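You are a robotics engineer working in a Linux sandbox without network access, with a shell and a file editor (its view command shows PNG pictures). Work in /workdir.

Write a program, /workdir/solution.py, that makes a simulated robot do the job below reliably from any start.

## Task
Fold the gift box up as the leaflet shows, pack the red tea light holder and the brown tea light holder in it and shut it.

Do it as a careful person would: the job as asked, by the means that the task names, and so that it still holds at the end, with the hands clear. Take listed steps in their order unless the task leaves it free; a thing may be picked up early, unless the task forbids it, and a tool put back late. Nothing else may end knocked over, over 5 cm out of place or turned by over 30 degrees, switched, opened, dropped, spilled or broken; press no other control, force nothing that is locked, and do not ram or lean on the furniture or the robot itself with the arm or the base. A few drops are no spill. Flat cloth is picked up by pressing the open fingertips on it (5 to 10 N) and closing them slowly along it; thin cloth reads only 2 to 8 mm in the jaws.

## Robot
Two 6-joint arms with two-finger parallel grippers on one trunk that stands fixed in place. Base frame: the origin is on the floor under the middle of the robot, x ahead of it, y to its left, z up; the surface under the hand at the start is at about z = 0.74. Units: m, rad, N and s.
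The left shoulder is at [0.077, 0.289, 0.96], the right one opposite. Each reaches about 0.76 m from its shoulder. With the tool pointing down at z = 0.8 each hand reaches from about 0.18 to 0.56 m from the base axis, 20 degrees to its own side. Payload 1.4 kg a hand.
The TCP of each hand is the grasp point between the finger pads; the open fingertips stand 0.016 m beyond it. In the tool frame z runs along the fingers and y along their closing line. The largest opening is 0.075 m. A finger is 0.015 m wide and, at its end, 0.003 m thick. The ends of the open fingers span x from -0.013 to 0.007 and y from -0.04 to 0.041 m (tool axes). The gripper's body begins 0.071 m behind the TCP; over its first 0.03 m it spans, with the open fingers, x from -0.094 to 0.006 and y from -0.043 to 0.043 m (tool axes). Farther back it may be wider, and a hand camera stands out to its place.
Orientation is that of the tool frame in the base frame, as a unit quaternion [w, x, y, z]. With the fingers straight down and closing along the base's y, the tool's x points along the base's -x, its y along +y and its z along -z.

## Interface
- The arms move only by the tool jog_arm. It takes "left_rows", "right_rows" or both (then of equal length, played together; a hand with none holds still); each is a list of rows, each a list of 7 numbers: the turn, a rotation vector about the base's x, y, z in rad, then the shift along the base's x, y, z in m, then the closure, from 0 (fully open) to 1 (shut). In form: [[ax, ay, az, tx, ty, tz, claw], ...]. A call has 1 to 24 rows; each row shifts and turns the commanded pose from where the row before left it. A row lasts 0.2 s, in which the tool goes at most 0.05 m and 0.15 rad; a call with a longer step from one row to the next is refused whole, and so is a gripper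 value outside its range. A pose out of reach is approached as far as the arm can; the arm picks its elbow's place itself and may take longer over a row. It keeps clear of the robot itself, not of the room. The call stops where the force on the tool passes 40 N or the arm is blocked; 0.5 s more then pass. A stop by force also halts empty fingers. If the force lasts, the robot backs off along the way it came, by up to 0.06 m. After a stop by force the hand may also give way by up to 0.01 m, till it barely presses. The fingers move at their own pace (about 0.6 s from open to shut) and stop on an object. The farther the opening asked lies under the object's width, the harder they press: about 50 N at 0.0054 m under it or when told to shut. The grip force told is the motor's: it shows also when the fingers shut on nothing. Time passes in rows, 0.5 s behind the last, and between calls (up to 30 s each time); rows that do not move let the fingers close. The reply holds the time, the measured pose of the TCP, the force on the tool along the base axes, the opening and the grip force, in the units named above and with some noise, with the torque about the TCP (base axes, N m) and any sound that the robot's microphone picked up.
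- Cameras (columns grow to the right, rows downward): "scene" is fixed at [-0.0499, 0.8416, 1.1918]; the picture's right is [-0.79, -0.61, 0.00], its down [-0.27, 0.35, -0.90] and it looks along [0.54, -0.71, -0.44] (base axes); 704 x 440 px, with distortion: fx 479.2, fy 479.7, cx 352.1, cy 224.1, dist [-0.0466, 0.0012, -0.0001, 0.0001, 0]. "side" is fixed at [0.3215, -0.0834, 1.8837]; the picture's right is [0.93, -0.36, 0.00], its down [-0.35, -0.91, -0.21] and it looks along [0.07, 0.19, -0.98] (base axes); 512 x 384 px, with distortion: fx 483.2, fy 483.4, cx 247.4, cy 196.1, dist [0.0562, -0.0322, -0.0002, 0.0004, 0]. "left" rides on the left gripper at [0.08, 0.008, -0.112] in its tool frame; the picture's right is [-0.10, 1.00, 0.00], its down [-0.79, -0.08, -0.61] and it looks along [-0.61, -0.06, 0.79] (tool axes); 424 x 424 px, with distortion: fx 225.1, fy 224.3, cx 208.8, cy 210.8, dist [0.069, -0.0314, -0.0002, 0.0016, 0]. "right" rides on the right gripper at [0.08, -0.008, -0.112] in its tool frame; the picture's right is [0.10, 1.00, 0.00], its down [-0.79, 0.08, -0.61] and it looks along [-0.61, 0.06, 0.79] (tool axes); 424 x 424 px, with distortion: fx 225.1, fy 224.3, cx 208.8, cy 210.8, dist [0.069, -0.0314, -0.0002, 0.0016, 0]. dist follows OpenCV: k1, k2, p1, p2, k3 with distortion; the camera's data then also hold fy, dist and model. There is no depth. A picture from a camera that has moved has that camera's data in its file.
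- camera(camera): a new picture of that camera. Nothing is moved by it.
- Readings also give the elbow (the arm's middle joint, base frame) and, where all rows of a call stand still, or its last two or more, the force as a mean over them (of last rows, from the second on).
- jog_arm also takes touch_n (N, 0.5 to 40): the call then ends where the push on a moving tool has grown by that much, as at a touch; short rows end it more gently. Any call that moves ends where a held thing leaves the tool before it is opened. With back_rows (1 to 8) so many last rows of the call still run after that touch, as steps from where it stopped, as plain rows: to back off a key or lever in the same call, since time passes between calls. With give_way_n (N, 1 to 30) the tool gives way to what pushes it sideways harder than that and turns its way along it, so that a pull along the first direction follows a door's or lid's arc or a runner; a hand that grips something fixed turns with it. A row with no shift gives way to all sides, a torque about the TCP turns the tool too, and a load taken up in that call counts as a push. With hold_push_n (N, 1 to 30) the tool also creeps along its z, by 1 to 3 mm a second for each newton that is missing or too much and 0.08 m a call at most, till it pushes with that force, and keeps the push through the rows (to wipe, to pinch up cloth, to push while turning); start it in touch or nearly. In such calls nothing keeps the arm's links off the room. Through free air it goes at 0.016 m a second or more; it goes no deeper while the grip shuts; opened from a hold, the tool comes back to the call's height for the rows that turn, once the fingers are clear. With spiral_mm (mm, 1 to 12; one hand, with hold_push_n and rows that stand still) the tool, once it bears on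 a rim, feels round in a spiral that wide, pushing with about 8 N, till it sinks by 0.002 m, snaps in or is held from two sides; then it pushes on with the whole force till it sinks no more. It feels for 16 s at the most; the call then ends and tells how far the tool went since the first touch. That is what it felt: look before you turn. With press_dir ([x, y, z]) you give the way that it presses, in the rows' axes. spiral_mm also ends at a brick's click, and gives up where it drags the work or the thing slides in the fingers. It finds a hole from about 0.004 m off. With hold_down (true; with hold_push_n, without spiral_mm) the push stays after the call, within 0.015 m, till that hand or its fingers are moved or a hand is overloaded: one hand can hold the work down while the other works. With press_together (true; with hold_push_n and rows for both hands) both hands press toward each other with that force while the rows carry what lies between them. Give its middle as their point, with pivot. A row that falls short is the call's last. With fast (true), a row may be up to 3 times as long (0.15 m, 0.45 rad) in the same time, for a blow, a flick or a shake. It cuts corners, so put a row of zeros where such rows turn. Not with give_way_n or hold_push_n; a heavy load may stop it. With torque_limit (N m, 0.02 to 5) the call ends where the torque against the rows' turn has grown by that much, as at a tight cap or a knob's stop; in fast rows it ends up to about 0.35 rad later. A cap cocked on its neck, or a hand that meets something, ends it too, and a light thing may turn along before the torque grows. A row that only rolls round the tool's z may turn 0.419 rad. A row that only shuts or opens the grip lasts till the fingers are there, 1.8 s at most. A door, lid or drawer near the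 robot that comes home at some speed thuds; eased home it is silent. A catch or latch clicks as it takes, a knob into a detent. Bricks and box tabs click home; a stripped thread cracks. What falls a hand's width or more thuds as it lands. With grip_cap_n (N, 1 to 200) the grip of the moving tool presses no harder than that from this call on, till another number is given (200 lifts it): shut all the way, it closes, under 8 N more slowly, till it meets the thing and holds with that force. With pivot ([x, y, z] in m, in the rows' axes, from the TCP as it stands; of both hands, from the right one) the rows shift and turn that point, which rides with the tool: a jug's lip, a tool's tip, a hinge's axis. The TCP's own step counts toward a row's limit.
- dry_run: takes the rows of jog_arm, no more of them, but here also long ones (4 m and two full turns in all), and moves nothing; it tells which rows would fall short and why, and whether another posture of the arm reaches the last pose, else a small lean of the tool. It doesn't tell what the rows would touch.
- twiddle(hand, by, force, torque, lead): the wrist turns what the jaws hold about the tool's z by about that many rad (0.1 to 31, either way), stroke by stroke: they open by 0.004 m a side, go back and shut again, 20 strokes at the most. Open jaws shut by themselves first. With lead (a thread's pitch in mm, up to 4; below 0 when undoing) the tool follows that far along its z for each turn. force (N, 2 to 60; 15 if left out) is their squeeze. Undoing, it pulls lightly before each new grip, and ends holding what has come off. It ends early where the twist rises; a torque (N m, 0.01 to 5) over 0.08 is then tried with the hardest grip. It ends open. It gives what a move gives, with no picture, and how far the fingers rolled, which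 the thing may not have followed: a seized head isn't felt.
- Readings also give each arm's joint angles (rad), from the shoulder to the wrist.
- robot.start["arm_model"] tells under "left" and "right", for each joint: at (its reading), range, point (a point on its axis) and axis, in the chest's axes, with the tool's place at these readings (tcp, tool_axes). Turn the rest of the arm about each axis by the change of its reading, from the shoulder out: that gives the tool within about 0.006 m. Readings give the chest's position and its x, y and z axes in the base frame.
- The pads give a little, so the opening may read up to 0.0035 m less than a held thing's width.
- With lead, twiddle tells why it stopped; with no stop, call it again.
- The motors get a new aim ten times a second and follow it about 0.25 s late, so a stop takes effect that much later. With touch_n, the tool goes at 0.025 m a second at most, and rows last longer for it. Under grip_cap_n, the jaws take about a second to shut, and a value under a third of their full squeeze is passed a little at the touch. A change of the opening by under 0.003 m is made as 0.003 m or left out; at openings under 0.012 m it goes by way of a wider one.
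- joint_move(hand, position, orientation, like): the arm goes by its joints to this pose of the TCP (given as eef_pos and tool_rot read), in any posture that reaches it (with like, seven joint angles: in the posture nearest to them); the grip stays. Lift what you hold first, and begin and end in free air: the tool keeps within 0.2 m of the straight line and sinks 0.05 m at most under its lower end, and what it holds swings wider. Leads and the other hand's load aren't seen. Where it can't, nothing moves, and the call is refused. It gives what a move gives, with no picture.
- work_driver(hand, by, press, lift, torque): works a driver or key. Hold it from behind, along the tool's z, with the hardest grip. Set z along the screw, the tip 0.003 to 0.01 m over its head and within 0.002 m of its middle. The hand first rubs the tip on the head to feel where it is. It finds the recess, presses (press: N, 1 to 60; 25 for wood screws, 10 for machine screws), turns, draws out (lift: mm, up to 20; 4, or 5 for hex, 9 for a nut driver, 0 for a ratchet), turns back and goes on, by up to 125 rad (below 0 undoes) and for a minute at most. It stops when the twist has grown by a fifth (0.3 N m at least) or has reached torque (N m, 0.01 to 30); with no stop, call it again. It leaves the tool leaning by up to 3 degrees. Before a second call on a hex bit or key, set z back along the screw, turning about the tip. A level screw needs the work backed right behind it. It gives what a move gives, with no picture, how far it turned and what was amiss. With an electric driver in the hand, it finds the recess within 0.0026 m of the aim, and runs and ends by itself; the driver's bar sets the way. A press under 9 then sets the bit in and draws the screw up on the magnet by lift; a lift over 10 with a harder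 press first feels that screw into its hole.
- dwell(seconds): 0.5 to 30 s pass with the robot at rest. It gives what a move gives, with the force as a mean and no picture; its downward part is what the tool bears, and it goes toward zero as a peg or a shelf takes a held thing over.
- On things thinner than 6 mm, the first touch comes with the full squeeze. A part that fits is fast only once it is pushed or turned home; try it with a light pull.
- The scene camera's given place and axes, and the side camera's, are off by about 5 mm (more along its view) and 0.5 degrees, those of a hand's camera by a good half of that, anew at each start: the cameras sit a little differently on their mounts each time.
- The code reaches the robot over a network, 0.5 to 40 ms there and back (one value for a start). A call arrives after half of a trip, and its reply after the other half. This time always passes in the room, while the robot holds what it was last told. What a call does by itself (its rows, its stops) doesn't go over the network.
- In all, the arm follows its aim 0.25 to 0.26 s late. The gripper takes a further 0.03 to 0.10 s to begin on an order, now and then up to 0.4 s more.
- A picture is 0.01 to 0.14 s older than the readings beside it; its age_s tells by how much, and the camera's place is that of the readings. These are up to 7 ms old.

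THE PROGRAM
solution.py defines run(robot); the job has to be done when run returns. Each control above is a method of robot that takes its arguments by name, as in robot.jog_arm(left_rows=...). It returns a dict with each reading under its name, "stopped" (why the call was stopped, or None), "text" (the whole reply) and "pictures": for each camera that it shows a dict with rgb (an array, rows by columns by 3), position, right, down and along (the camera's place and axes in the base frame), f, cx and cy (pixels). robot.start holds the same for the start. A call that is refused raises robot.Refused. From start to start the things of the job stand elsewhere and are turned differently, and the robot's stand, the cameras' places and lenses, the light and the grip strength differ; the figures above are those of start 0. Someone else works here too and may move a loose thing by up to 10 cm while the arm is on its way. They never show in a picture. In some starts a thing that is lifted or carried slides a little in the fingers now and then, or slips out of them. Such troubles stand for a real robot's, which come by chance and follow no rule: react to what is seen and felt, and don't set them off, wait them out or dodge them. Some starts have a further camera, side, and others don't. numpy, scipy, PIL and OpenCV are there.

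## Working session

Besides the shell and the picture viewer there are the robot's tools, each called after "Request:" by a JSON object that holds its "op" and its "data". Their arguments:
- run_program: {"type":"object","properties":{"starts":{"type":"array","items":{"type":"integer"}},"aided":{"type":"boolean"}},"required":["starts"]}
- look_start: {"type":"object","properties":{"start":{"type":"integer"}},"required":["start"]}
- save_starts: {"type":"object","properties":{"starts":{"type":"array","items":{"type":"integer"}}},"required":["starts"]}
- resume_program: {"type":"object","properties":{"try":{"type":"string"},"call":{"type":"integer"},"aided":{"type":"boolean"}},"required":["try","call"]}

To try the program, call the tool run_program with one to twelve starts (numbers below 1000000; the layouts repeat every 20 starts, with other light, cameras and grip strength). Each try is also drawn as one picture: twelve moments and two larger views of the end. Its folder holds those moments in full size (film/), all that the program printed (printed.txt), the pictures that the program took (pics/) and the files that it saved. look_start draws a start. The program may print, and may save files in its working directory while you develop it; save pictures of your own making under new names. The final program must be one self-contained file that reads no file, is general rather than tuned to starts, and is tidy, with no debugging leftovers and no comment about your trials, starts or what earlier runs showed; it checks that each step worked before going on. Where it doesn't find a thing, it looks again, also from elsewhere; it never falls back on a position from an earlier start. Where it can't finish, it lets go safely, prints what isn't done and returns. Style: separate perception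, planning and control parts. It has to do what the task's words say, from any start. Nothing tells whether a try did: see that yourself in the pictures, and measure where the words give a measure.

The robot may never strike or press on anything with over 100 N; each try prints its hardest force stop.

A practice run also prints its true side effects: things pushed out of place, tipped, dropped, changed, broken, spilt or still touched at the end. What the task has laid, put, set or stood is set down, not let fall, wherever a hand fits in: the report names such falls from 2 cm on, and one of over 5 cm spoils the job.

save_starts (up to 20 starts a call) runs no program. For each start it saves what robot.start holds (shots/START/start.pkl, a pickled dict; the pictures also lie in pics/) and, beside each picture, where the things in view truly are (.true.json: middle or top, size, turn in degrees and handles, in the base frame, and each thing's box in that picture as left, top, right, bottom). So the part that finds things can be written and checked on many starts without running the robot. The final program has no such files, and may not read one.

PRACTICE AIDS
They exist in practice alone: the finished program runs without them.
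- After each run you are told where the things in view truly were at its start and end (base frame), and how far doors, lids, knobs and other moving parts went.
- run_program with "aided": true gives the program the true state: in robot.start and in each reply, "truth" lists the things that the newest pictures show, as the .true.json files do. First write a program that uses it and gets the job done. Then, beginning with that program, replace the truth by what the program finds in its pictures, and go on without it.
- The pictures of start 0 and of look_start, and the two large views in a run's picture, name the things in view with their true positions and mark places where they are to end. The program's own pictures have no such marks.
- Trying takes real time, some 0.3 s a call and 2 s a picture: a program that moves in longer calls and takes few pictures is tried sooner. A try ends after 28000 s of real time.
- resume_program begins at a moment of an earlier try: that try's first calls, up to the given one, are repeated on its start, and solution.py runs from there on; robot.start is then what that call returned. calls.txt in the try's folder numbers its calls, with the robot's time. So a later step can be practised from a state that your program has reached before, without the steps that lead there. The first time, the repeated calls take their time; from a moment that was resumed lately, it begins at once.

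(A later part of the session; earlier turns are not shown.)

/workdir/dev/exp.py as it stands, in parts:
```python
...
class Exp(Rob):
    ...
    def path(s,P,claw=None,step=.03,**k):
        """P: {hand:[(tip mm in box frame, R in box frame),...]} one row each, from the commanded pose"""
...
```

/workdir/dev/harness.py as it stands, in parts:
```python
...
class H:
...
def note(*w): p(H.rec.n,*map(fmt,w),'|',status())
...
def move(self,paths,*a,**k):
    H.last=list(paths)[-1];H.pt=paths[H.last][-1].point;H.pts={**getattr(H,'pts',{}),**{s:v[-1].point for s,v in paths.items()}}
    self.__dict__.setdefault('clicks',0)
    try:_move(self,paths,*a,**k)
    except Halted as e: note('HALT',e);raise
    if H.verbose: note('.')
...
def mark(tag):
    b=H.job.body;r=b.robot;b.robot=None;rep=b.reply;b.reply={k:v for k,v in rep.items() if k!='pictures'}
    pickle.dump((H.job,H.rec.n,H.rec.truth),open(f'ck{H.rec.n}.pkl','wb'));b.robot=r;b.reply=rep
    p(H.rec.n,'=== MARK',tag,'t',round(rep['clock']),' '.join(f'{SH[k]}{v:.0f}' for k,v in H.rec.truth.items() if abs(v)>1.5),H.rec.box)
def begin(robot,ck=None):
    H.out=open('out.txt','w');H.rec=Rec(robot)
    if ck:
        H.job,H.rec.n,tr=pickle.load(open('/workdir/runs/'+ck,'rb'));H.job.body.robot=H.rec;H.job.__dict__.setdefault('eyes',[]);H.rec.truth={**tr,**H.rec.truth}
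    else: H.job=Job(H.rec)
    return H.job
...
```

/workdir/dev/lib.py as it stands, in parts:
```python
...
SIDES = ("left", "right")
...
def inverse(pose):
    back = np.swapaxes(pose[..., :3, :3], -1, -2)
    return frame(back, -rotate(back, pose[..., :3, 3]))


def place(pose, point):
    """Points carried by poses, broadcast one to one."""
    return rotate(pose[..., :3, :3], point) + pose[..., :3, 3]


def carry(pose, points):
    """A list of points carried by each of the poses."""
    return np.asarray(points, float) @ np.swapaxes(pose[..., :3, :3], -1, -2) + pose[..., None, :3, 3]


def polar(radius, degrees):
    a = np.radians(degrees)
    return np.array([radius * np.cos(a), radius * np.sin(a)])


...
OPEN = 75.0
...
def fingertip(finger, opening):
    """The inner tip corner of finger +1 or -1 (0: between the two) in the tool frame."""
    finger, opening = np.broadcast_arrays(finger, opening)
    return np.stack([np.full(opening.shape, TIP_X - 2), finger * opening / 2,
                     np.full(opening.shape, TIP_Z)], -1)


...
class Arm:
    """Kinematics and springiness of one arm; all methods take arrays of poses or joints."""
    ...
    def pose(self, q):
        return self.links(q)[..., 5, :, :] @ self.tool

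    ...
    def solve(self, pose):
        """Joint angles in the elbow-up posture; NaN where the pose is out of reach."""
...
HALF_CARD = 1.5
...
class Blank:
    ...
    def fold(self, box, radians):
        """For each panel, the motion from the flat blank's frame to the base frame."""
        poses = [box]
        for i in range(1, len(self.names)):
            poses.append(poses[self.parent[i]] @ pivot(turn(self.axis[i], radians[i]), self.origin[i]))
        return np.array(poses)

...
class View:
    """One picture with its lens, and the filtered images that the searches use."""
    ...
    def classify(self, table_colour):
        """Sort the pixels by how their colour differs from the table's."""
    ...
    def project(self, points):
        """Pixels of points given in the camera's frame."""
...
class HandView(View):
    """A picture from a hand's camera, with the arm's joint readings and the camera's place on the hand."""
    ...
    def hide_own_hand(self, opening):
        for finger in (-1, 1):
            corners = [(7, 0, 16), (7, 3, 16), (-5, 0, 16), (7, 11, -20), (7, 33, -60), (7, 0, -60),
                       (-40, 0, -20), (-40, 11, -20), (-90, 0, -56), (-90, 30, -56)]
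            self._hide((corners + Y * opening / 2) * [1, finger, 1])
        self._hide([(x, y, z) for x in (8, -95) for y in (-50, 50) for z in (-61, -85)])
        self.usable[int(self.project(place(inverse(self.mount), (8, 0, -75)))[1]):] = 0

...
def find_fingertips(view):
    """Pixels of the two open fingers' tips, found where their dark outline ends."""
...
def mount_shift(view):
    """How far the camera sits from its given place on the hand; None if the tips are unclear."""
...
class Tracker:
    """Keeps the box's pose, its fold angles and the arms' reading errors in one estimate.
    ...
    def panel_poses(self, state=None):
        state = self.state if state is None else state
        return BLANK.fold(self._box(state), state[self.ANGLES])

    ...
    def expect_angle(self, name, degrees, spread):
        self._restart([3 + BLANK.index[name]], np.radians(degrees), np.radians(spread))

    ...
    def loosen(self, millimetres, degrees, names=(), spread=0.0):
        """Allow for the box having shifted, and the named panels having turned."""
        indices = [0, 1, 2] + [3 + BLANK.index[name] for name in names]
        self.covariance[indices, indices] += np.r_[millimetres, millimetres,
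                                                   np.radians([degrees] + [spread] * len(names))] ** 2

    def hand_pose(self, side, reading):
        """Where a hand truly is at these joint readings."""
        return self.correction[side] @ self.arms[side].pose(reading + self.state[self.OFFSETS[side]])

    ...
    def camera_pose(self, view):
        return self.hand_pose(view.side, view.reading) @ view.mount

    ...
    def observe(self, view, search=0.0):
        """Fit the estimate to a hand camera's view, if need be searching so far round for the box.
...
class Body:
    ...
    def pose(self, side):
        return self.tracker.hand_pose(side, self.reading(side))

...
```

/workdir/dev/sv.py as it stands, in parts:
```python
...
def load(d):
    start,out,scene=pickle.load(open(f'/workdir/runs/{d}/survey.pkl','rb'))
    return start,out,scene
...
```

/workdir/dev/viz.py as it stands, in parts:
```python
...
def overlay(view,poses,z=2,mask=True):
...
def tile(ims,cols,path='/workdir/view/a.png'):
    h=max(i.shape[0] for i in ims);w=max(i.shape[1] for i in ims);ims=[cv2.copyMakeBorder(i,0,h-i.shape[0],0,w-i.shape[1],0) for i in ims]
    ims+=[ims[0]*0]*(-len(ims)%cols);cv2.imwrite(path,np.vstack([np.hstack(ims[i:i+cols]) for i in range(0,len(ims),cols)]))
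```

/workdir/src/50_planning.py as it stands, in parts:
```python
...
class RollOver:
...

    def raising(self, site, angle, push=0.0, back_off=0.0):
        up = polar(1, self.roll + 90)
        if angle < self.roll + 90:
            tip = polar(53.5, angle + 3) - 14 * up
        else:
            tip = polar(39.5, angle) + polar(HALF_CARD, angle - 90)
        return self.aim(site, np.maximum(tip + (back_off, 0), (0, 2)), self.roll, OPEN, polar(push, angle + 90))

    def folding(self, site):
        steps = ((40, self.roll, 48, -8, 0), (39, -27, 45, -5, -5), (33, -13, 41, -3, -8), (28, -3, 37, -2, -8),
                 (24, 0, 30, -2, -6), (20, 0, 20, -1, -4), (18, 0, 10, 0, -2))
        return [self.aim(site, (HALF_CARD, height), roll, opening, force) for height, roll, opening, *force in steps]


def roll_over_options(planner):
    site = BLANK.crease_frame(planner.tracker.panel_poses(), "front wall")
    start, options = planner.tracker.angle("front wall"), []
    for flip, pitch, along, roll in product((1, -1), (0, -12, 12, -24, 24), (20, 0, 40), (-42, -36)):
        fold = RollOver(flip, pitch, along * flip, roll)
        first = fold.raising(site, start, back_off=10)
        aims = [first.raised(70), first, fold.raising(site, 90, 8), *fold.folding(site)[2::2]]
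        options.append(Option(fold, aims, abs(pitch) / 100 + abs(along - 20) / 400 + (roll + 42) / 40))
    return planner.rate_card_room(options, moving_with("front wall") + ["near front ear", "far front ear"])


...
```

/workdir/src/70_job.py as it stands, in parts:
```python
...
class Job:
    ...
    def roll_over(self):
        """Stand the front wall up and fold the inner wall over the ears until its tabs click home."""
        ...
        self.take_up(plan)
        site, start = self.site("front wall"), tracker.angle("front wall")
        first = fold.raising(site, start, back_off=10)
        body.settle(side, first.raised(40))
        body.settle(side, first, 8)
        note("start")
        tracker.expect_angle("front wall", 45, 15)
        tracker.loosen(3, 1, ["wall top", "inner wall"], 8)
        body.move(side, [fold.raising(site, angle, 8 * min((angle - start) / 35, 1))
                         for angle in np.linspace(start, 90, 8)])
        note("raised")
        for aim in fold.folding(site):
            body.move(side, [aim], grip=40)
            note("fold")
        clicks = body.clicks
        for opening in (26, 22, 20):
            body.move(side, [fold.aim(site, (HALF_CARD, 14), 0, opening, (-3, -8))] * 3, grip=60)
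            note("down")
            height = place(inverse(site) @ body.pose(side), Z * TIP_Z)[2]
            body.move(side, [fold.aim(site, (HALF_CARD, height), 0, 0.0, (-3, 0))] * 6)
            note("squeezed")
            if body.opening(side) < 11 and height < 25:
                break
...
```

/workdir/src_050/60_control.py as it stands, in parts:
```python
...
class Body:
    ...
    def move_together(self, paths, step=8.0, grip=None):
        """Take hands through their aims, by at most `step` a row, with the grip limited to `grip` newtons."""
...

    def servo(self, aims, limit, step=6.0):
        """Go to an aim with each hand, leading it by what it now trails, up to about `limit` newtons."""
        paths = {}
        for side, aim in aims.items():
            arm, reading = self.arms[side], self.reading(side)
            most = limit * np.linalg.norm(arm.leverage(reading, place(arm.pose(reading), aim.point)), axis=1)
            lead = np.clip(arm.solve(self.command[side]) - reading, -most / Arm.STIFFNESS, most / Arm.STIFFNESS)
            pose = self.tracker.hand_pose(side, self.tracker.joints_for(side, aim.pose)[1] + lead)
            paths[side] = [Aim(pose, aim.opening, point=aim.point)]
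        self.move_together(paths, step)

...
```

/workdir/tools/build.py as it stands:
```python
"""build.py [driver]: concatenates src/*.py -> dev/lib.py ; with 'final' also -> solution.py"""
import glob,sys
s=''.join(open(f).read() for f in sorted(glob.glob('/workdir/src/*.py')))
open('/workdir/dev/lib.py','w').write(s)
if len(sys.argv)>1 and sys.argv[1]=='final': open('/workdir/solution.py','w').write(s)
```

```bash
cd /workdir && cat > tools/k <<'E'
#!/bin/bash
# k [RUN] [from] [to] : shorter log of the last run, without the finished walls
R=${1:-$(ls /workdir/runs | tail -1)}; [ "$R" = - ] && R=$(ls /workdir/runs | tail -1)
W=400 /workdir/tools/l $R $2 $3 | sed -E 's/ [LR][BF]?(8[0-9]|9[0-2])\??\b//g; s/\? / /g; s/\?//g; s/; the commanded pose is now the measured one//; s/\(the readings are from after the stop\)//; s/stopped in //; s/ F\[0 0 0\]//; s/length=[0-9.]*, //; s/([0-9])\.[0-9]+\b/\1/g; s/q[01]\/[01]/q/' | cut -c1-${W:-150}
E
sed -i 's| s/(\[0-9\])\\.\[0-9\]+\\b/\\1/g; s/q\[01\]\\/\[01\]/q/||' tools/k; chmod +x tools/k; tools/k | head -130
```

```text
406 plan left 0.9 Stroke(-1, p-12, a-20, r38, press=20.0) None | l [-17.3 -146.4 124.4] f3 w75 | T85 I6
408 look l q0.86/0.96 j[-1 5 -1] err [-9 0 0]
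412 grip 13.5 66.7 | l [-20.5 -68.1 1.8] F[1 2 -19] f21 w67 | T91 I6
413 top 43.5 54.5 | l [-21.3 -67.5 2.5] F[1 2 -22] f22 w59 | F46 T95 I6
418 look l q0.83/0.96 j[4 -1 -4] F20~0(19) err [-11 1 0]
420 look l q0.77/0.95 j[-4 3 4] err [-9 -1 0]
425 grip 18.8 66.1 | l [-22.3 -62.3 2.3] F[2 2 -22] f21 w66 | F20 T85 I6
426 top 71.6 50.8 | l [-22.5 -60.5 2.7] F[2 1 -23] f20 w52 | F75 T81 I5
431 look l q0.81/0.97 j[1 -2 -1] F35~0(34) err [-8 -1 0]
433 look l q0.90/0.98 j[3 0 -2] err [-9 -1 0]
433 === MARK F t 829 F34 T82 I5 (396, 215, 0, -11.0, 0)
433 slide left Pinch(name='near side', -1, p0, a0) [330. 98.] 0.0 0.6 | l [0.1 16.1 116.2] f2 w75 | F34 T82 I5
435 look l q0.86/0.99 j[-1 1 1] err [-10 -2 0]
443 look l q0.83/0.98 j[0 -4 -1] err [-7 -4 1]
443 plan right 0.6 RollOver(-1, p12, a0, r-42) [-0. 54.8 4. ] | l [4.7 -23.4 131.6] f5 w74 | F33 T82 I5
445 look l q0.92/0.96 j[1 0 2] err [-7 -4 1]
451 look r q0.88/0.97 j[0 1 -3] err [-8 -4 1]
456 start | r [0.2 -125.3 20.1] f2 w75 | F33 T82 I5
457 raised | r [6.5 -50.5 60.1] f4 w75 | F34 T86 I6
458 fold | r [4.7 -50.7 62.1] F[0 -1 1] f6 w48 | F34 T86 I6
459 fold | r [8.2 -65.8 35.4] F[-1 -1 0] f8 w45 | F25 T93 I6
460 fold | r [7. -72.7 16. ] f8 w42 | F16 T94 I6
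461 fold | r [3.1 -75.5 9.7] F[1 0 -1] f5 w36 | F23 T85 I6
462 fold | r [2.2 -73.1 8.4] F[1 -1 2] f4 w30 | F25 T85 I6
463 fold | r [1.1 -73.6 6.6] F[0 -1 2] f9 w20 | F25 T85 I6
464 fold | r [-1.2 -79.6 6.5] F[1 -1 3] f2 w10 | F24 T83 I5 RF77
465 down | r [1.5 -69.2 3.1] F[1 1 -2] f7 w26 | F22 T83 I5 RF74
466 squeezed | r [1.6 -63.3 -1.1] F[0 0 3] f4 w0 | F25 T83 I5 RF74
468 clicks 0 | l [-6.4 60. 23.9] f1 w0 | F25 T72 I4 RF74
472 look r q0.89/0.97 j[1 -6 0] F25~0(25) T72~0(72) I4~0(4)~0(83)~0(84)~0(85) RF74~0(74) err [-5 -1 1]
472 plan right 0.6 RollOver(-1, p12, a0, r-42) [0. 54.8 4. ] | r [-38.5 -38.4 148.4] f13 w74 | F25 T72 I4 RF74
476 look l q0.89/0.96 j[3 3 0] err [-7 -3 1]
482 look r q0.77/0.97 j[-1 3 0] err [-6 -3 1]
485 start | r [-0.1 -129.8 15.6] f7 w74 | F25 T72 I4 RF74
486 raised | r [5.3 -50.1 60.6] F[0 1 0] f3 w74 | F35 T86 R79 I6
487 fold | r [3.5 -48.9 61.4] F[0 -1 1] f7 w48 | F35 T86 R79 I6
488 fold | r [6.1 -63.4 36.1] F[0 0 -1] f5 w45 | F26 T92 R79 I6
489 fold | r [3.3 -72.6 15.6] F[0 0 -2] f8 w42 | F22 T85 I6
490 fold | r [1.9 -75. 9.9] F[1 0 -1] f7 w37 | F23 T84 I6
491 fold | r [2.1 -72.7 8.7] F[1 0 0] f7 w30 | F26 T84 I6
492 fold | r [2.3 -71.7 6.8] F[0 -1 0] f10 w20 | F24 T84 I6 RF78
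493 fold | r [-1. -79.8 7.8] F[0 -1 1] f4 w10 | F25 T83 I5 RF75
494 down | r [7.2 -63.2 -3. ] F[0 0 -3] f3 w26 | F25 T83 I5 RF72
495 squeezed | r [1.7 -60.9 -4.7] F[0 0 2] f4 w0 | F25 T83 I5 RF72
497 clicks 0 | l [-5.9 60.6 24.9] f2 w0 | F26 T72 I4 RF68
501 look l q0.90/0.97 j[4 -5 -3] F26~0(26) T72~0(72) I4~0(4)~0(83)~0(84)~0(81) RF68~0(68) err [-7 -3 1]
501 plan right 0.7 RollOver(-1, p12, a0, r-42) [-0. 54.8 4. ] | l [9.6 8.4 134. ] f3 w75 | F26 T72 I4 RF68
503 look l q0.91/0.96 j[-1 2 3] err [-7 -4 1]
509 look r q0.76/0.98 j[0 0 -2] err [-7 -3 1]
511 start | r [0.4 -128.2 15.9] f2 w75 | F26 T72 I4 RF68
512 raised | r [5. -49.8 60.6] f4 w75 | F35 T86 R77 I6
513 fold | r [3. -49. 61.7] F[1 -1 1] f5 w48 | F35 T86 R77 I6
514 fold | r [5.8 -64. 36. ] F[0 0 -1] f8 w45 | F27 T92 R77 I6
515 fold | r [5.5 -72.5 17. ] F[0 0 -1] f4 w42 | F18 T91 I6
516 fold | r [-0.3 -76.5 8. ] F[1 0 -1] f13 w37 | F24 T84 I5
517 fold | r [-1.2 -74.1 8.2] F[1 0 -1] f7 w30 | F26 T84 I5
518 fold | r [-1.9 -75.7 6.1] F[1 -1 1] f10 w20 | F25 T84 I5
519 fold | r [-2.3 -82.4 7.6] F[1 -1 1] f5 w10 | F25 T79 I5 RF76
520 down | r [-6.5 -71.8 3.1] F[2 1 -5] f5 w26 | F24 T78 I5
521 squeezed | r [-0.7 -63.9 -1. ] F[1 0 2] f3 w0 | F26 T78 I5 RF78
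523 clicks 0 | l [-8.4 59.4 24.9] f4 w0 | F25 T72 I4 RF72
527 look r q0.94/0.99 j[2 -8 2] F26~0(25) T72~0(72) I4~0(4)~0(82)~0(84)~0(84) RF71~0(72) err [-7 0 0]
527 plan right 0.6 RollOver(-1, p12, a0, r-42) [-0. 54.8 4. ] | r [-18.8 -92.1 161. ] f8 w75 | F25 T72 I4 RF72
529 look l q0.82/0.96 j[2 4 0] err [-8 -2 1]
535 look r q0.77/0.96 j[-2 5 -1] err [-7 -2 1]
538 start | r [0.4 -129.1 16. ] f1 w75 | F25 T72 I4 RF72
539 raised | r [6.8 -49. 61.5] F[0 -1 -1] f3 w75 | F35 T86 R78 I6
540 fold | r [6.3 -50.6 62.9] F[0 -1 0] f6 w48 | F35 T86 R78 I6
541 fold | r [6.5 -65.1 36.9] F[0 -1 -1] f5 w45 | F26 T94 R78 I6
542 fold | r [4.5 -72.6 18.7] F[0 -1 0] f4 w42 | F16 T94 I6
543 fold | r [0.3 -77. 11.2] F[1 0 0] f5 w37 | F21 T85 I6
544 fold | r [0.3 -74.4 9.6] F[1 0 0] f4 w30 | F25 T85 I6
545 fold | r [0.8 -73.8 7.1] F[1 -1 2] f6 w20 | F25 T85 I6 RF78
546 fold | r [-0.7 -80.4 8.9] F[1 -1 2] f4 w10 | F25 T82 I5 RF75
547 down | r [0.1 -72. 4.9] F[1 1 -3] f6 w26 | F22 T82 I5 RF72
548 squeezed | r [-0.4 -65.7 3.1] F[1 0 3] f3 w0 | F25 T82 I5 RF72
550 clicks 0 | l [-6. 60. 24.9] f3 w0 | F25 T71 I4 RF69
554 look r q0.92/0.99 j[5 -8 1] F25~0(25) T71~0(71) I4~0(4)~0(82)~0(84)~0(83) RF69~0(69) err [-6 0 0]
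UNFINISHED the front wall is not locked
554 === MARK fail t 1066 F25 T71 I4 RF69 (323, 112, 0, -1.0, 0)
wall 123 clock 1066.2 n 555
```

```bash
cd /workdir && ls runs | tr '\n' ' ' | cut -c 300-; grep -v "look" runs/039*/out.txt | sed 's/  */ /g' | cut -c1-170 | tail -32
```

```text
27_start15 028_start15 029_start15 030_start15 031_start15 032_start14 032_start15 033_start15 034_start15 035_start15 036_start15 037_start15 038_start15 039_start15 040_start15 041_start15 042_start15 043_start15 044_start15 045_start15 046_start15 047_start15 048_start10 049_start20 049_start23 049_start25 049_start28 049_start34 049_start38 050_start31 050_start35 051_start31 052_start31 053_start31 054_start31 
354 right 0.5 RollOver(flip=-1, pitch=12, along=-20, roll=-42) [-0. 54.8 4. ] | l [-42.6 519.9 189.5] F[ 0 0 -2] w75 | L79 I8 T76 LF83 F30 RF83 R82
365 start | r [ -19.5 -126.9 20.8] F[0 0 0] w74 | L79 I8 T76 LF83 F30 RF83 R82
366 raised | r [-21.3 -80.3 38.3] F[ 0 7 -1] w75 | L80 I8 T61 LF108 F92 RF109 R82
367 fold | r [-21.3 -79.6 37.9] F[1 7 1] w49 | L81 I8 T61 LF109 F93 RF113 R82
368 fold | r [-21.2 -79.8 34.9] F[ 0 3 -4] w46 | L83 I14 T64 LF110 F92 RF110 R83
369 fold | r [-20.8 -81.9 43. ] F[ -1 3 -12] w43 | L84 I19 T66 LF110 F92 RF110 R84
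370 fold | r [-19.3 -81.2 39.8] F[ -1 1 -12] w37 | L92 I18 T85 LF107 F91 RF107 R92
371 fold | r [-19.1 -79.4 40.4] F[ -1 1 -13] w33 | L92 I31 T79 LF105 F91 RF105 R92
372 fold | r [-19.2 -82.1 29.6] F[-1 0 -7] w20 | L90 I52 T98 LF90 F90 RF91 R90
373 fold | r [-19.1 -78.6 28.9] F[-1 0 -7] w16 | L90 I60 T97 LF90 F90 RF90 R90
374 down | r [-18.4 -81.9 6.4] F[ 0 2 -5] w26 | L90 I61 T97 LF90 F89 RF90 R90
375 squeezed ['stopped', 'text', 'clock', "right joints allow a turn about the tool's z of", 'chest position', 'chest axes', 'truth', 'pictures'] 8.6 | r [-18.3 -77.1 7.5
377 done | l [-4.5 61.4 24.8] F[0 0 0] w0 | L89 I97 T82 LF90 F89 RF90 R89 [(376, 'heard', 'click, click')]
378 === MARK rolled t 785.1
wall 26 clock 785.1 n 378
```

```bash
cd /workdir && python3 - <<'E'
def sub(f,a,b,n=1):
    s=open(f).read();assert s.count(a)>=1,(f,a);s=s.replace(a,b) if n==0 else s.replace(a,b,n);open(f,'w').write(s)
P='src/50_planning.py';J='src/70_job.py'
sub(J,'''        body.move(side, [fold.raising(site, angle, 8 * min((angle - start) / 35, 1))
                         for angle in np.linspace(start, 90, 8)])
        note("raised")
        for aim in fold.folding(site):
            body.move(side, [aim], grip=40)
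            note("fold")
''','''        for angle in [*np.linspace(start, 90, 7)[1:], 90]:
            body.servo({side: fold.raising(site, angle)}, 9)
            note("raised", angle)
        for aim in fold.folding(site):
            body.servo({side: aim}, 11, grip=40)
            note("fold")
''')
sub('src/60_control.py',"def servo(self, aims, limit, step=6.0):","def servo(self, aims, limit, step=6.0, grip=None):")
sub('src/60_control.py',"""point=aim.point)]
        self.move_together(paths, step)""","""point=aim.point)]
        self.move_together(paths, step, grip)""")
E
cat > solution.py <<'E'
import sys;sys.path.insert(0,'/workdir/dev')
from harness import *
@guarded
def run(robot):
    H.cheat=True
    j=begin(robot,'054_start31/ck433.pkl')
    j.roll_over();mark('R')
E
python3 - <<'E'
P='/workdir/src/50_planning.py';s=open(P).read()
a=s.index('        steps = ((40, self.roll');b=s.index('def roll_over_options')
s=s[:a]+'''        steps = ((40, self.roll, 48), (39, -27, 45), (33, -13, 41), (28, -3, 37), (24, 0, 30), (20, 0, 20), (18, 0, 10))
        return [self.aim(site, (HALF_CARD, height), roll, opening) for height, roll, opening in steps]


'''+s[b:]
open(P,'w').write(s)
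E
python3 tools/build.py
```

```text
(no output)
```

Request:
{"op": "resume_program", "data": {"try": "054_start31", "call": 433, "aided": true}}

```text
start 31: the program ran to its end; ended at 913 s after 47 calls; force stops 0; side effects: none; picture: runs/055_start31/film.png
truly, at the start (base frame, m): gift box middle [0.389, 0.175, 0.741], turned 4.0 degrees; tea light holder middle [0.292, -0.126, 0.749], turned 93.0 degrees; gift box inside top [0.389, 0.177, 0.743], turned 4.0 degrees; tea light holder middle [0.441, -0.125, 0.749], turned 115.0 degrees; gift box left side middle [0.279, 0.168, 0.741], turned to 0.0 degrees (shut 90.0, open 0.0); gift box back wall middle [0.382, 0.281, 0.741], turned to -0.0 degrees (shut 90.0, open 0.0); gift box front wall middle [0.397, 0.07, 0.741], turned to -0.0 degrees (shut 90.0, open 0.0); maple band middle [0.325, -0.243, 0.746], turned -90.0 degrees; gift box left back ear middle [0.272, 0.273, 0.741], turned to 0.0 degrees (shut 90.0, open 0.0); gift box left front ear middle [0.286, 0.06, 0.741], turned to -0.0 degrees (shut 90.0, open 0.0); gift box wall top middle [0.399, 0.042, 0.741], turned to -0.0 degrees (shut 90.0, open 0.0); gift box right side middle [0.5, 0.183, 0.741], turned to 0.0 degrees (shut 90.0, open 0.0); gift box inner wall middle [0.4, 0.016, 0.741], turned to 0.0 degrees (shut 90.0, open 0.0); mill head middle [0.435, -0.243, 0.759], turned -90.0 degrees; gift box right back ear middle [0.492, 0.288, 0.741], turned to 0.0 degrees (shut 90.0, open 0.0); gift box right front ear middle [0.507, 0.076, 0.741], turned to -0.0 degrees (shut 90.0, open 0.0)
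truly, at the end (base frame, m): gift box middle [0.328, 0.105, 0.741], turned -6.0 degrees; tea light holder middle [0.292, -0.126, 0.749], turned 93.0 degrees; gift box inside top [0.328, 0.107, 0.743], turned -6.0 degrees; tea light holder middle [0.441, -0.125, 0.749], turned 115.0 degrees; gift box inner wall middle [0.315, -0.013, 0.782], turned to 5.9 degrees (shut 90.0, open 0.0); gift box left front ear middle [0.258, 0.031, 0.769], turned to 83.9 degrees (shut 90.0, open 0.0); gift box right front ear middle [0.379, 0.018, 0.769], turned to 83.5 degrees (shut 90.0, open 0.0); gift box left side middle [0.238, 0.115, 0.765], turned to 82.3 degrees (shut 90.0, open 0.0); gift box wall top middle [0.314, -0.021, 0.756], turned to 89.3 degrees (shut 90.0, open 0.0); gift box front wall middle [0.316, 0.001, 0.747], turned to 13.7 degrees (shut 90.0, open 0.0); gift box right side middle [0.416, 0.096, 0.766], turned to 83.6 degrees (shut 90.0, open 0.0); gift box left back ear middle [0.273, 0.193, 0.769], turned to 82.9 degrees (shut 90.0, open 0.0); turned tree middle [0.295, 0.627, 0.765], turned -90.0 degrees; pyramid post middle [0.39, 0.592, 0.8], turned -90.0 degrees; gift box right back ear middle [0.398, 0.18, 0.768], turned to 82.6 degrees (shut 90.0, open 0.0); gift box back wall middle [0.339, 0.21, 0.742], turned to 0.0 degrees (shut 90.0, open 0.0)
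truly, parts that move: gift box left side turns from 90 (shut) to 0 (open) degrees: 0 at the start, 0 to 91 on the way, 82.3 at the end; gift box back wall turns from 90 (shut) to 0 (open) degrees: -0 at the start, -0.1 to 2 on the way, 0 at the end; gift box front wall turns from 90 (shut) to 0 (open) degrees: -0 at the start, -8.6 to 83.2 on the way, 13.7 at the end; gift box left back ear turns from 90 (shut) to 0 (open) degrees: 0 at the start, 0 to 83 on the way, 82.9 at the end; gift box left front ear turns from 90 (shut) to 0 (open) degrees: -0 at the start, -0 to 101.7 on the way, 83.9 at the end; gift box wall top turns from 90 (shut) to 0 (open) degrees: -0 at the start, -0 to 152.4 on the way, 89.3 at the end; gift box right side turns from 90 (shut) to 0 (open) degrees: 0 at the start, 0 to 91 on the way, 83.6 at the end; gift box inner wall turns from 90 (shut) to 0 (open) degrees: 0 at the start, 0 to 10.4 on the way, 5.9 at the end
```

```bash
cd /workdir && tools/k - 450
```

```text
453 look r q0.88/0.97 j[1 1 -3] err [-8 -3 0]
458 start | r [-0.1 -125.4 20.4] f3 w75 | F33 T82 I5
459 raised 42.5 | r [-2.2 -116.5 24.6] F[0 1 0] f3 w75 | F36 T82 I5
460 raised 52.0 | r [-2.1 -111.6 29.1] F[0 3 -2] f10 w75 | F44 T84 I5
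461 raised 61.5 | r [-1.7 -104.2 34.5] F[0 4 -3] f4 w75 | F54 T86 I5
462 raised 71.0 | r [-2. -95.6 39.2] F[0 4 -3] f5 w75 | F65 T86 I5
463 raised 80.5 | r [-1.6 -89.1 41.2] F[1 4 -3] f6 w75 | F73 T84 I5
464 raised 90.0 | r [-1.4 -83.9 42.4] F[1 5 -4] f11 w75 | F80 LF98 T81 I5 RF98
465 raised 90 | r [-1.4 -80.7 43.2] F[1 5 -5] f6 w75 | F83 LF102 T79 I5 RF102
466 fold | r [3. -68.5 46.1] F[1 1 -4] f5 w47 | F79 LF97 T85 I5 RF97
467 fold | r [1.9 -85.6 40.6] F[1 1 -5] f7 w44 | F56 T99 I6
468 fold | r [2. -85.1 39.6] F[0 1 -6] f9 w41 | F55 T100 I6
469 fold | r [2. -85.6 38.2] F[0 1 -9] f11 w38 | F53 T103 I6
470 fold | r [1.6 -86.1 37.1] F[-1 2 -14] f13 w30 | F53 T106 I6
471 fold | r [1.1 -87. 35.5] F[-1 3 -17] f19 w23 | F40 T114 I4
472 fold | r [0.2 -96.9 15.3] F[-1 5 -12] f14 w13 | T136 I6
473 down | r [0.7 -94. 3.6] F[0 4 -5] f8 w27 | LF98 T152 I10 RF98
474 squeezed | r [-10.3 -85.9 13.2] F[1 4 -2] f8 w6 | B2 F-9 T152 I9
476 clicks 0 | l [-5.4 57.3 25.4] f1 w0 | F14 T89 I6
480 look r q0.84/0.98 j[10 -5 2] F14~0(14) T89~0(89) I6~0(6)~0(82)~0(84)~0(84)~0(84) err [-4 -1 2]
480 === MARK R t 913 F14 T89 I6 (328, 105, 0, -6.0, 0)
wall 43 clock 913.1 n 480
```

```bash
cd /workdir && python3 - <<'E'
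def sub(f,a,b,n=1):
    s=open(f).read();assert s.count(a)>=1,(f,a);s=s.replace(a,b) if n==0 else s.replace(a,b,n);open(f,'w').write(s)
P='src/50_planning.py';J='src/70_job.py'
s=open(P).read()
a=s.index('    def raising(self');b=s.index('def roll_over_options')
s=s[:a]+'''    def raising(self, site, angle, push=0.0, back_off=0.0):
        """The aim that holds the wall at an angle: first on the finger's flat, then on its tip."""
        slope = self.roll + 90
        if angle < slope:
            tip = polar(50.5, angle + 3) - 18 * polar(1, slope)
        else:
            tip = polar(np.interp(angle, (slope, 90), (33, 30)), angle) + polar(HALF_CARD, angle - 90)
        opening = np.interp(angle, (60, 95), (OPEN, 58))
        return self.aim(site, np.maximum(tip + (back_off, 0), (0, 2)), self.roll, opening, polar(push, angle + 90))

    def folding(self, site):
        steps = ((30, self.roll, 50), (31, -27, 46), (30, -13, 41), (27, -3, 37), (24, 0, 30), (20, 0, 20), (18, 0, 10))
        return [self.aim(site, (0, height), roll, opening) for height, roll, opening in steps]


'''+s[b:]
open(P,'w').write(s)
sub(J,"[*np.linspace(start, 90, 7)[1:], 90]","[*np.linspace(start, 93, 7)[1:], 93]")
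sub(J,"fold.raising(site, angle)}, 9)","fold.raising(site, angle)}, 10, 4)")
sub(J,"body.servo({side: aim}, 11, grip=40)","body.servo({side: aim}, 11, 4, grip=40)")
E
python3 tools/build.py
```

```text
(no output)
```

Request:
{"op": "resume_program", "data": {"try": "054_start31", "call": 433, "aided": true}}

```text
start 31: the program ran to its end; ended at 930 s after 50 calls; force stops 0; side effects: none; picture: runs/056_start31/film.png
truly, at the start (base frame, m): gift box middle [0.389, 0.175, 0.741], turned 4.0 degrees; tea light holder middle [0.292, -0.126, 0.749], turned 93.0 degrees; gift box inside top [0.389, 0.177, 0.743], turned 4.0 degrees; tea light holder middle [0.441, -0.125, 0.749], turned 115.0 degrees; gift box left side middle [0.279, 0.168, 0.741], turned to 0.0 degrees (shut 90.0, open 0.0); gift box back wall middle [0.382, 0.281, 0.741], turned to -0.0 degrees (shut 90.0, open 0.0); gift box front wall middle [0.397, 0.07, 0.741], turned to -0.0 degrees (shut 90.0, open 0.0); maple band middle [0.325, -0.243, 0.746], turned -90.0 degrees; gift box left back ear middle [0.272, 0.273, 0.741], turned to 0.0 degrees (shut 90.0, open 0.0); gift box left front ear middle [0.286, 0.06, 0.741], turned to -0.0 degrees (shut 90.0, open 0.0); gift box wall top middle [0.399, 0.042, 0.741], turned to -0.0 degrees (shut 90.0, open 0.0); gift box right side middle [0.5, 0.183, 0.741], turned to 0.0 degrees (shut 90.0, open 0.0); gift box inner wall middle [0.4, 0.016, 0.741], turned to 0.0 degrees (shut 90.0, open 0.0); mill head middle [0.435, -0.243, 0.759], turned -90.0 degrees; gift box right back ear middle [0.492, 0.288, 0.741], turned to 0.0 degrees (shut 90.0, open 0.0); gift box right front ear middle [0.507, 0.076, 0.741],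 turned to -0.0 degrees (shut 90.0, open 0.0)
truly, at the end (base frame, m): gift box middle [0.353, 0.106, 0.741], turned 0.0 degrees; tea light holder middle [0.292, -0.126, 0.749], turned 93.0 degrees; gift box inside top [0.353, 0.108, 0.743], turned 0.0 degrees; tea light holder middle [0.441, -0.125, 0.749], turned 115.0 degrees; gift box wall top middle [0.353, 0.027, 0.791], turned to 72.5 degrees (shut 90.0, open 0.0); gift box right back ear middle [0.413, 0.188, 0.766], turned to 82.6 degrees (shut 90.0, open 0.0); gift box right side middle [0.44, 0.106, 0.766], turned to 88.3 degrees (shut 90.0, open 0.0); gift box left back ear middle [0.293, 0.188, 0.766], turned to 82.9 degrees (shut 90.0, open 0.0); gift box inner wall middle [0.353, 0.034, 0.768], turned to 100.2 degrees (shut 90.0, open 0.0); gift box left side middle [0.266, 0.107, 0.766], turned to 88.2 degrees (shut 90.0, open 0.0); gift box front wall middle [0.353, 0.024, 0.766], turned to 89.1 degrees (shut 90.0, open 0.0); gift box right front ear middle [0.411, 0.028, 0.766], turned to 89.5 degrees (shut 90.0, open 0.0); gift box back wall middle [0.353, 0.212, 0.742], turned to 0.0 degrees (shut 90.0, open 0.0); gift box left front ear middle [0.295, 0.028, 0.766], turned to 89.5 degrees (shut 90.0, open 0.0); gift box lid middle [0.353, 0.313, 0.742], turned to -0.0 degrees (shut 90.0, open 0.0); gift box right lid wing middle [0.454, 0.316, 0.742], turned to 0.2 degrees (shut 90.0, open 0.0)
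truly, parts that move: gift box left side turns from 90 (shut) to 0 (open) degrees: 0 at the start, 0 to 92 on the way, 88.2 at the end; gift box back wall turns from 90 (shut) to 0 (open) degrees: -0 at the start, -0.1 to 0.3 on the way, 0 at the end; gift box front wall turns from 90 (shut) to 0 (open) degrees: -0 at the start, -0 to 91.7 on the way, 89.1 at the end; gift box left back ear turns from 90 (shut) to 0 (open) degrees: 0 at the start, 0 to 82.9 on the way, 82.9 at the end; gift box left front ear turns from 90 (shut) to 0 (open) degrees: -0 at the start, -0 to 106.8 on the way, 89.5 at the end; gift box wall top turns from 90 (shut) to 0 (open) degrees: -0 at the start, -0 to 98.4 on the way, 72.5 at the end; gift box right side turns from 90 (shut) to 0 (open) degrees: 0 at the start, 0 to 92 on the way, 88.3 at the end; gift box inner wall turns from 90 (shut) to 0 (open) degrees: 0 at the start, 0 to 100.7 on the way, 100.2 at the end
```

```bash
cd /workdir && tools/k - 450
```

```text
452 look r q0.87/0.97 j[1 1 -3] err [-7 -3 0]
457 start | r [1.2 -121.1 15.6] f1 w75 | F30 T84 I5
458 raised 42.9 | r [-0.1 -116.6 19.6] F[-1 3 -2] f5 w75 | F36 T84 I5
459 raised 53.0 | r [-3.2 -113.6 22.5] F[0 6 -4] f9 w75 | F42 T84 I5
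460 raised 63.0 | r [-2.6 -88.8 38.7] F[0 6 -4] f8 w75 | F77 T79 I5
461 raised 73.0 | r [-2.3 -82.6 39.8] F[1 5 -6] f8 w69 | F85 LF100 T74 I5 RF100
462 raised 83.0 | r [-2.2 -79.4 40.1] F[1 4 -8] f10 w65 | F88 LF103 T72 I5 RF103
463 raised 93.0 | r [-2. -77.1 39.9] F[2 4 -11] f12 w59 | F92 LF107 T71 I5 RF106
464 raised 93 | r [-1.9 -77.1 39.9] F[2 4 -13] f15 w58 | F92 LF107 T71 I5 RF106
465 fold | r [-1.9 -77.1 39.6] F[3 5 -15] f18 w49 | F92 LF107 T71 I5 RF107
466 fold | r [-0.7 -77.4 39.1] F[3 2 -16] f17 w45 | F91 LF106 T71 I5 RF106
467 fold | r [-1.2 -95.1 35.6] F[3 0 -16] f19 w42 | F69 T96 I9
468 fold | r [-1.4 -93. 37.3] F[3 0 -16] f19 w39 | F71 T85 I27
469 fold | r [-1.4 -89.7 38.5] F[3 2 -16] f18 w33 | F74 LF96 T77 I39 RF96
470 fold | r [-0.6 -86.3 38.3] F[4 4 -18] f20 w23 | F79 LF97 T83 I31 RF97
471 fold | r [-1.3 -83.2 39.1] F[4 6 -21] f21 w16 | F81 LF97 T83 I32 RF97
472 down | r [0.3 -85.4 34.5] F[0 4 -14] f16 w26 | F83 LF96 T84 I33
473 squeezed | r [1.1 -73.2 34.4] F[0 1 0] f4 w10 | F90 T98 I56
474 down | r [2.7 -79.3 12.5] F[0 2 -7] f9 w22 | F90 T98 I56
475 squeezed | r [2.9 -71.4 12.5] F[0 1 1] f3 w15 | F89 T84 I81
476 down | r [3.8 -79.1 7.2] F[0 2 -5] f8 w20 | F89 T91 I70
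477 squeezed | r [3.9 -72.7 7.5] F[0 1 1] f4 w12 | F89 T72 I101
479 clicks 0 | l [-7.9 58.6 23.7] f4 w0 | F89 T72 I100
483 look l q0.90/0.97 j[4 -5 -2] F89~0(89) T72~0(72) I100~0(100)~0(88)~0(90)~0(88)~0(90) err [-8 -2 0]
483 === MARK R t 930 F89 T72 I100 (353, 106, 0, 0.0, 0)
wall 51 clock 929.5 n 483
```

```bash
cd /workdir && cat > solution.py <<'E'
import cv2,numpy as np
def run(robot):
    a=robot.camera(camera='right')['pictures']['right']['rgb'];b=robot.camera(camera='left')['pictures']['left']['rgb']
    cv2.imwrite('a.png',cv2.resize(np.hstack([a[60:330,60:360],b[60:330,60:360]])[...,::-1],None,fx=2.5,fy=2.5,interpolation=cv2.INTER_CUBIC))
E
```

```text
(no output)
```

Request:
{"op": "resume_program", "data": {"try": "056_start31", "call": 464}}

```text
start 31: the program ran to its end; ended at 888 s after 2 calls; force stops 0; side effects: gift is still touched; gift front is still touched; picture: runs/057_start31/film.png
truly, at the start (base frame, m): gift box middle [0.389, 0.175, 0.741], turned 4.0 degrees; tea light holder middle [0.292, -0.126, 0.749], turned 93.0 degrees; gift box inside top [0.389, 0.177, 0.743], turned 4.0 degrees; tea light holder middle [0.441, -0.125, 0.749], turned 115.0 degrees; gift box left side middle [0.279, 0.168, 0.741], turned to 0.0 degrees (shut 90.0, open 0.0); gift box back wall middle [0.382, 0.281, 0.741], turned to -0.0 degrees (shut 90.0, open 0.0); gift box front wall middle [0.397, 0.07, 0.741], turned to -0.0 degrees (shut 90.0, open 0.0); maple band middle [0.325, -0.243, 0.746], turned -90.0 degrees; gift box left back ear middle [0.272, 0.273, 0.741], turned to 0.0 degrees (shut 90.0, open 0.0); gift box left front ear middle [0.286, 0.06, 0.741], turned to -0.0 degrees (shut 90.0, open 0.0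); gift box wall top middle [0.399, 0.042, 0.741], turned to -0.0 degrees (shut 90.0, open 0.0); gift box right side middle [0.5, 0.183, 0.741], turned to 0.0 degrees (shut 90.0, open 0.0); gift box inner wall middle [0.4, 0.016, 0.741], turned to 0.0 degrees (shut 90.0, open 0.0); mill head middle [0.435, -0.243, 0.759], turned -90.0 degrees; gift box right back ear middle [0.492, 0.288, 0.741], turned to 0.0 degrees (shut 90.0, open 0.0); gift box right front ear middle [0.507, 0.076, 0.741], turned to -0.0 degrees (shut 90.0, open 0.0)
truly, at the end (base frame, m): gift box middle [0.356, 0.104, 0.741], turned 0.0 degrees; tea light holder middle [0.292, -0.126, 0.749], turned 93.0 degrees; gift box inside top [0.356, 0.106, 0.743], turned 0.0 degrees; tea light holder middle [0.441, -0.125, 0.749], turned 115.0 degrees; gift box wall top middle [0.355, 0.028, 0.791], turned to 70.8 degrees (shut 90.0, open 0.0); gift box inner wall middle [0.355, 0.054, 0.797], turned to 5.0 degrees (shut 90.0, open 0.0); gift box back wall middle [0.356, 0.21, 0.741], turned to 0.2 degrees (shut 90.0, open 0.0); gift box front wall middle [0.355, 0.024, 0.766], turned to 91.6 degrees (shut 90.0, open 0.0); gift box left back ear middle [0.294, 0.186, 0.768], turned to 82.9 degrees (shut 90.0, open 0.0); gift box right back ear middle [0.418, 0.186, 0.768], turned to 82.6 degrees (shut 90.0, open 0.0); gift box left front ear middle [0.294, 0.035, 0.768], turned to 106.7 degrees (shut 90.0, open 0.0); gift box right front ear middle [0.416, 0.034, 0.768], turned to 106.5 degrees (shut 90.0, open 0.0); gift box left side middle [0.267, 0.105, 0.765], turned to 84.0 degrees (shut 90.0, open 0.0); gift box right side middle [0.445, 0.104, 0.765], turned to 84.1 degrees (shut 90.0,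 open 0.0); gift box lid middle [0.356, 0.311, 0.742], turned to -0.1 degrees (shut 90.0, open 0.0); gift box left lid wing middle [0.256, 0.314, 0.742], turned to 0.1 degrees (shut 90.0, open 0.0)
truly, parts that move: gift box left side turns from 90 (shut) to 0 (open) degrees: 0 at the start, 0 to 89.6 on the way, 84 at the end; gift box back wall turns from 90 (shut) to 0 (open) degrees: -0 at the start, -0.1 to 0.2 on the way, 0.2 at the end; gift box front wall turns from 90 (shut) to 0 (open) degrees: -0 at the start, -0 to 91.6 on the way, 91.6 at the end; gift box left back ear turns from 90 (shut) to 0 (open) degrees: 0 at the start, 0 to 82.9 on the way, 82.9 at the end; gift box left front ear turns from 90 (shut) to 0 (open) degrees: -0 at the start, -0 to 106.8 on the way, 106.7 at the end; gift box wall top turns from 90 (shut) to 0 (open) degrees: -0 at the start, -0 to 83.9 on the way, 70.8 at the end; gift box right side turns from 90 (shut) to 0 (open) degrees: 0 at the start, 0 to 84.1 on the way, 84.1 at the end; gift box inner wall turns from 90 (shut) to 0 (open) degrees: 0 at the start, 0 to 5.3 on the way, 5 at the end
```

View /workdir/runs/057_start31/a.png

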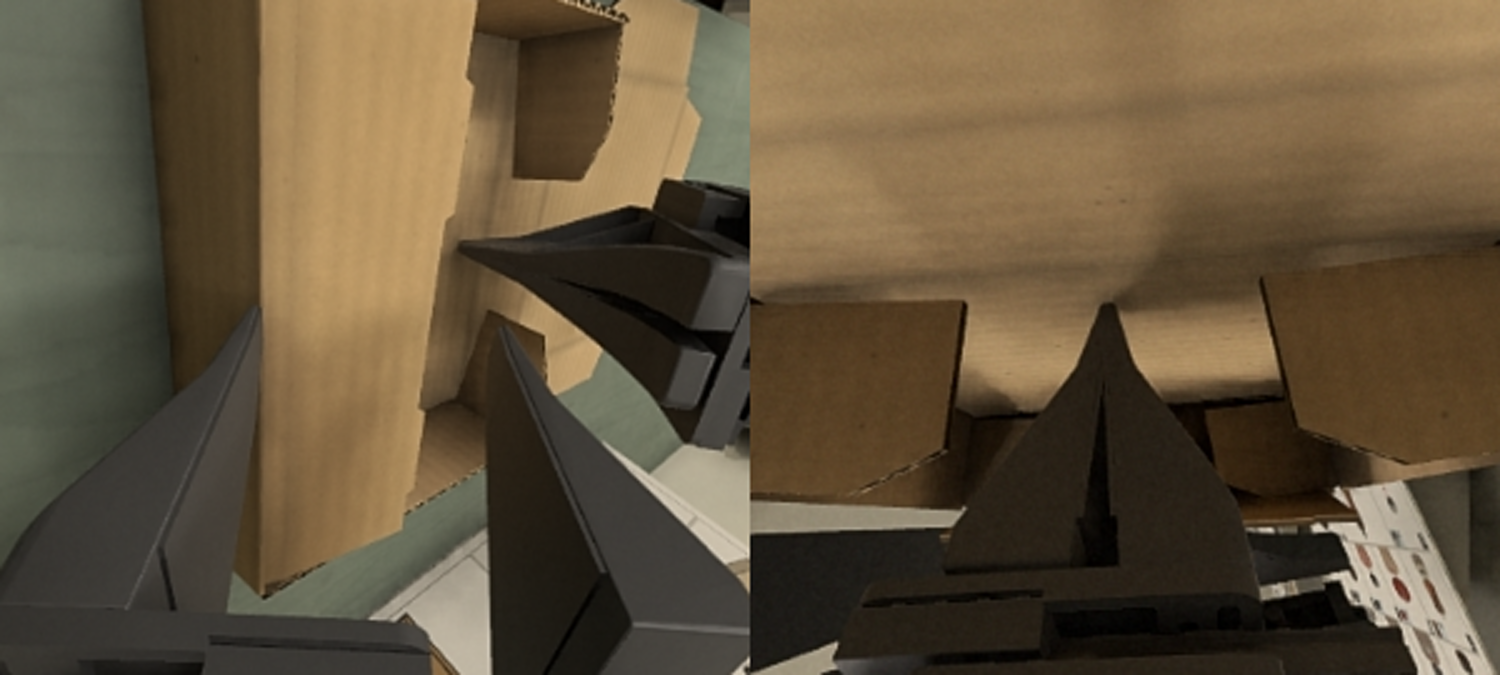

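```bash
cd /workdir && ls runs/057_start31/pics; cat > dev/ll.py <<'E'
"""load logged looks"""
import sys,pickle;sys.path.insert(0,'/workdir/dev')
from viz import *
np.set_printoptions(precision=1,suppress=True,linewidth=200)
_S=pickle.load(open('/workdir/shots/0/start.pkl','rb'))
ARMS={s:Arm(_S['arm_model'][s],_S['chest position']) for s in SIDES}
def looks(run): return pickle.load(open(f'/workdir/runs/{run}/looks.pkl','rb'))
def build(e):
    n,side,pic,us,reading,mount,before,tr,box,search,tc,fresh=e
    v=HandView(pic,side,reading,np.eye(4));v.mount=mount;v.usable=np.unpackbits(us)[:v.usable.size].reshape(v.usable.shape).copy();v.classify(tc)
    T=Tracker(ARMS);T.state,T.covariance,T.correction=before[0].copy(),before[1].copy(),dict(before[2]);v.pose=T.camera_pose(v)
    return T,v
E
cat > /tmp/a.py <<'E'
import sys;sys.path.insert(0,'/workdir/dev')
from ll import *
import json,glob
L=looks('056_start31');print([e[:2] for e in L])
e=[e for e in L if e[0]==452][0];T,v=build(e)
for n,a in e[7].items(): T.expect_angle(n,a,.5)
T.observe(v);ims=[overlay(v,T.panel_poses())]
tip=lambda T,v,w:carry(inverse(T.box)@T.hand_pose(v.side,v.reading),fingertip(np.array([-1,1]),w))
print(tip(T,v,75),np.degrees(T.state[24:30]),T.state[30:],v.mount[:3,3])
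for f in (-1,1):
    cv2.circle(ims[0],tuple(int(2*x+1) for x in v.project(place(inverse(v.mount),(5.4,f*38.5,16)))),3,(0,255,255),-1)
f=sorted(glob.glob('runs/057_start31/pics/*right.png'))[-1];pic=json.load(open(f[:-4]+'.json'));print(pic.keys())
pic['rgb']=cv2.imread(f)[...,::-1]
for k in ('f','cx','cy','fy','dist'): pic[k]=e[2][k]
given=inverse(ARMS['right'].pose(e[4]))@View(e[2]).pose
w=HandView(pic,'right',None,np.eye(4));w.reading=ARMS['right'].solve(w.pose@inverse(given));w.mount=v.mount;w.pose=T.camera_pose(w);w.hide_own_hand(58);w.classify(e[10])
print(tip(T,w,58))
for n,a in {'front wall':91.6,'wall top':70.8,'inner wall':5,'near front ear':106.7,'far front ear':106.5,'near side':84,'far side':84}.items(): T.expect_angle(n,a,.5)
ims.append(overlay(w,T.panel_poses(),mask=False));T.loosen(5,2);T.observe(w);print(T.quality,tip(T,w,58));ims.append(overlay(w,T.panel_poses(),mask=False))
tile([cv2.resize(i[:620],None,fx=.7,fy=.7) for i in ims],3)
E
python3 /tmp/a.py
```

```text
519_right.json
519_right.png
520_left.json
520_left.png
[(435, 'left'), (444, 'left'), (446, 'left'), (452, 'right'), (483, 'left')]
[[  -7.9 -120.7   87.4]
 [  -8.5  -65.1  137.8]] [-0.9  1.4  0.3  0.9 -0.7  1.7] [-0.   0.   0.   0.5  0.2 -2. ] [  80.4   -8.  -111.1]
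dict_keys(['position', 'right', 'down', 'along', 'f', 'cx', 'cy', 'fy', 'dist', 'model', 'age_s'])
[[ -6.9 -78.7  37.9]
 [ -6.5 -36.2  77.5]]
0.7 [[ -5.9 -77.7  43.1]
 [ -5.4 -35.5  82.9]]
```

View /workdir/view/a.png

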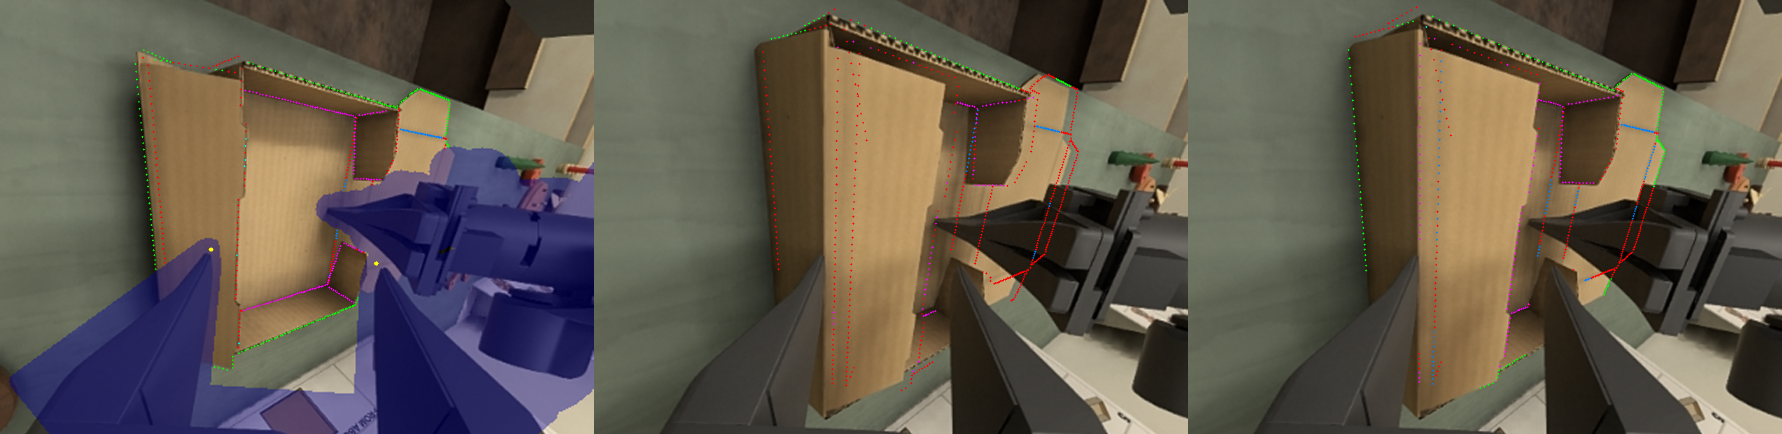

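```bash
cd /workdir && cat > /tmp/a.py <<'E'
import sys;sys.path.insert(0,'/workdir/dev')
from ll import *
L=looks('050_start31');ims=[]
for e in [e for e in L if e[1]=='right'][::4][:4]+[e for e in L if e[1]=='left'][::30][:2]:
    T,v=build(e);im=cv2.resize(np.uint8(np.clip(v.rgb*1.5,0,255))[140:220,120:310,::-1],None,fx=4,fy=4,interpolation=cv2.INTER_CUBIC).copy()
    def dotat(p,c): cv2.circle(im,tuple(int(x) for x in (p+.5-(120,140))*4),2,c,-1)
    for f in (-1,1): dotat(v.project(place(inverse(v.mount),(5.4,f*38.5,16))),(0,255,255))
    t=find_fingertips(v)
    if t is not None:
        for p in t: dotat(p,(0,0,255))
    print(e[0],e[1],v.mount[:3,3],mount_shift(v));ims.append(im)
tile(ims,2)
j=pickle.load(open('runs/050_start31/ck406.pkl','rb'))[0];print(j.body.mount_shifts)
E
python3 /tmp/a.py
```

```text
20 right [  80.2   -8.3 -111.2] None
20 right [  80.7   -7.7 -111.2] None
218 right [  80.7   -8.1 -111. ] None
403 right [  80.1   -8.1 -111.7] None
20 left [  79.8   11.2 -112.4] None
250 left [  79.7   11.2 -112.6] None
{'left': [array([-0.1,  3.4, -1.4]), array([-0.1,  3.7, -1.3]), array([-0.2,  3.4, -1.4]), array([-0.5,  3.2, -1.9]), array([-0.6,  2.8, -1.9]), array([-0.4,  3.1, -1.6]), array([-1.1,  2.9, -1.2])], 'right': []}
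```

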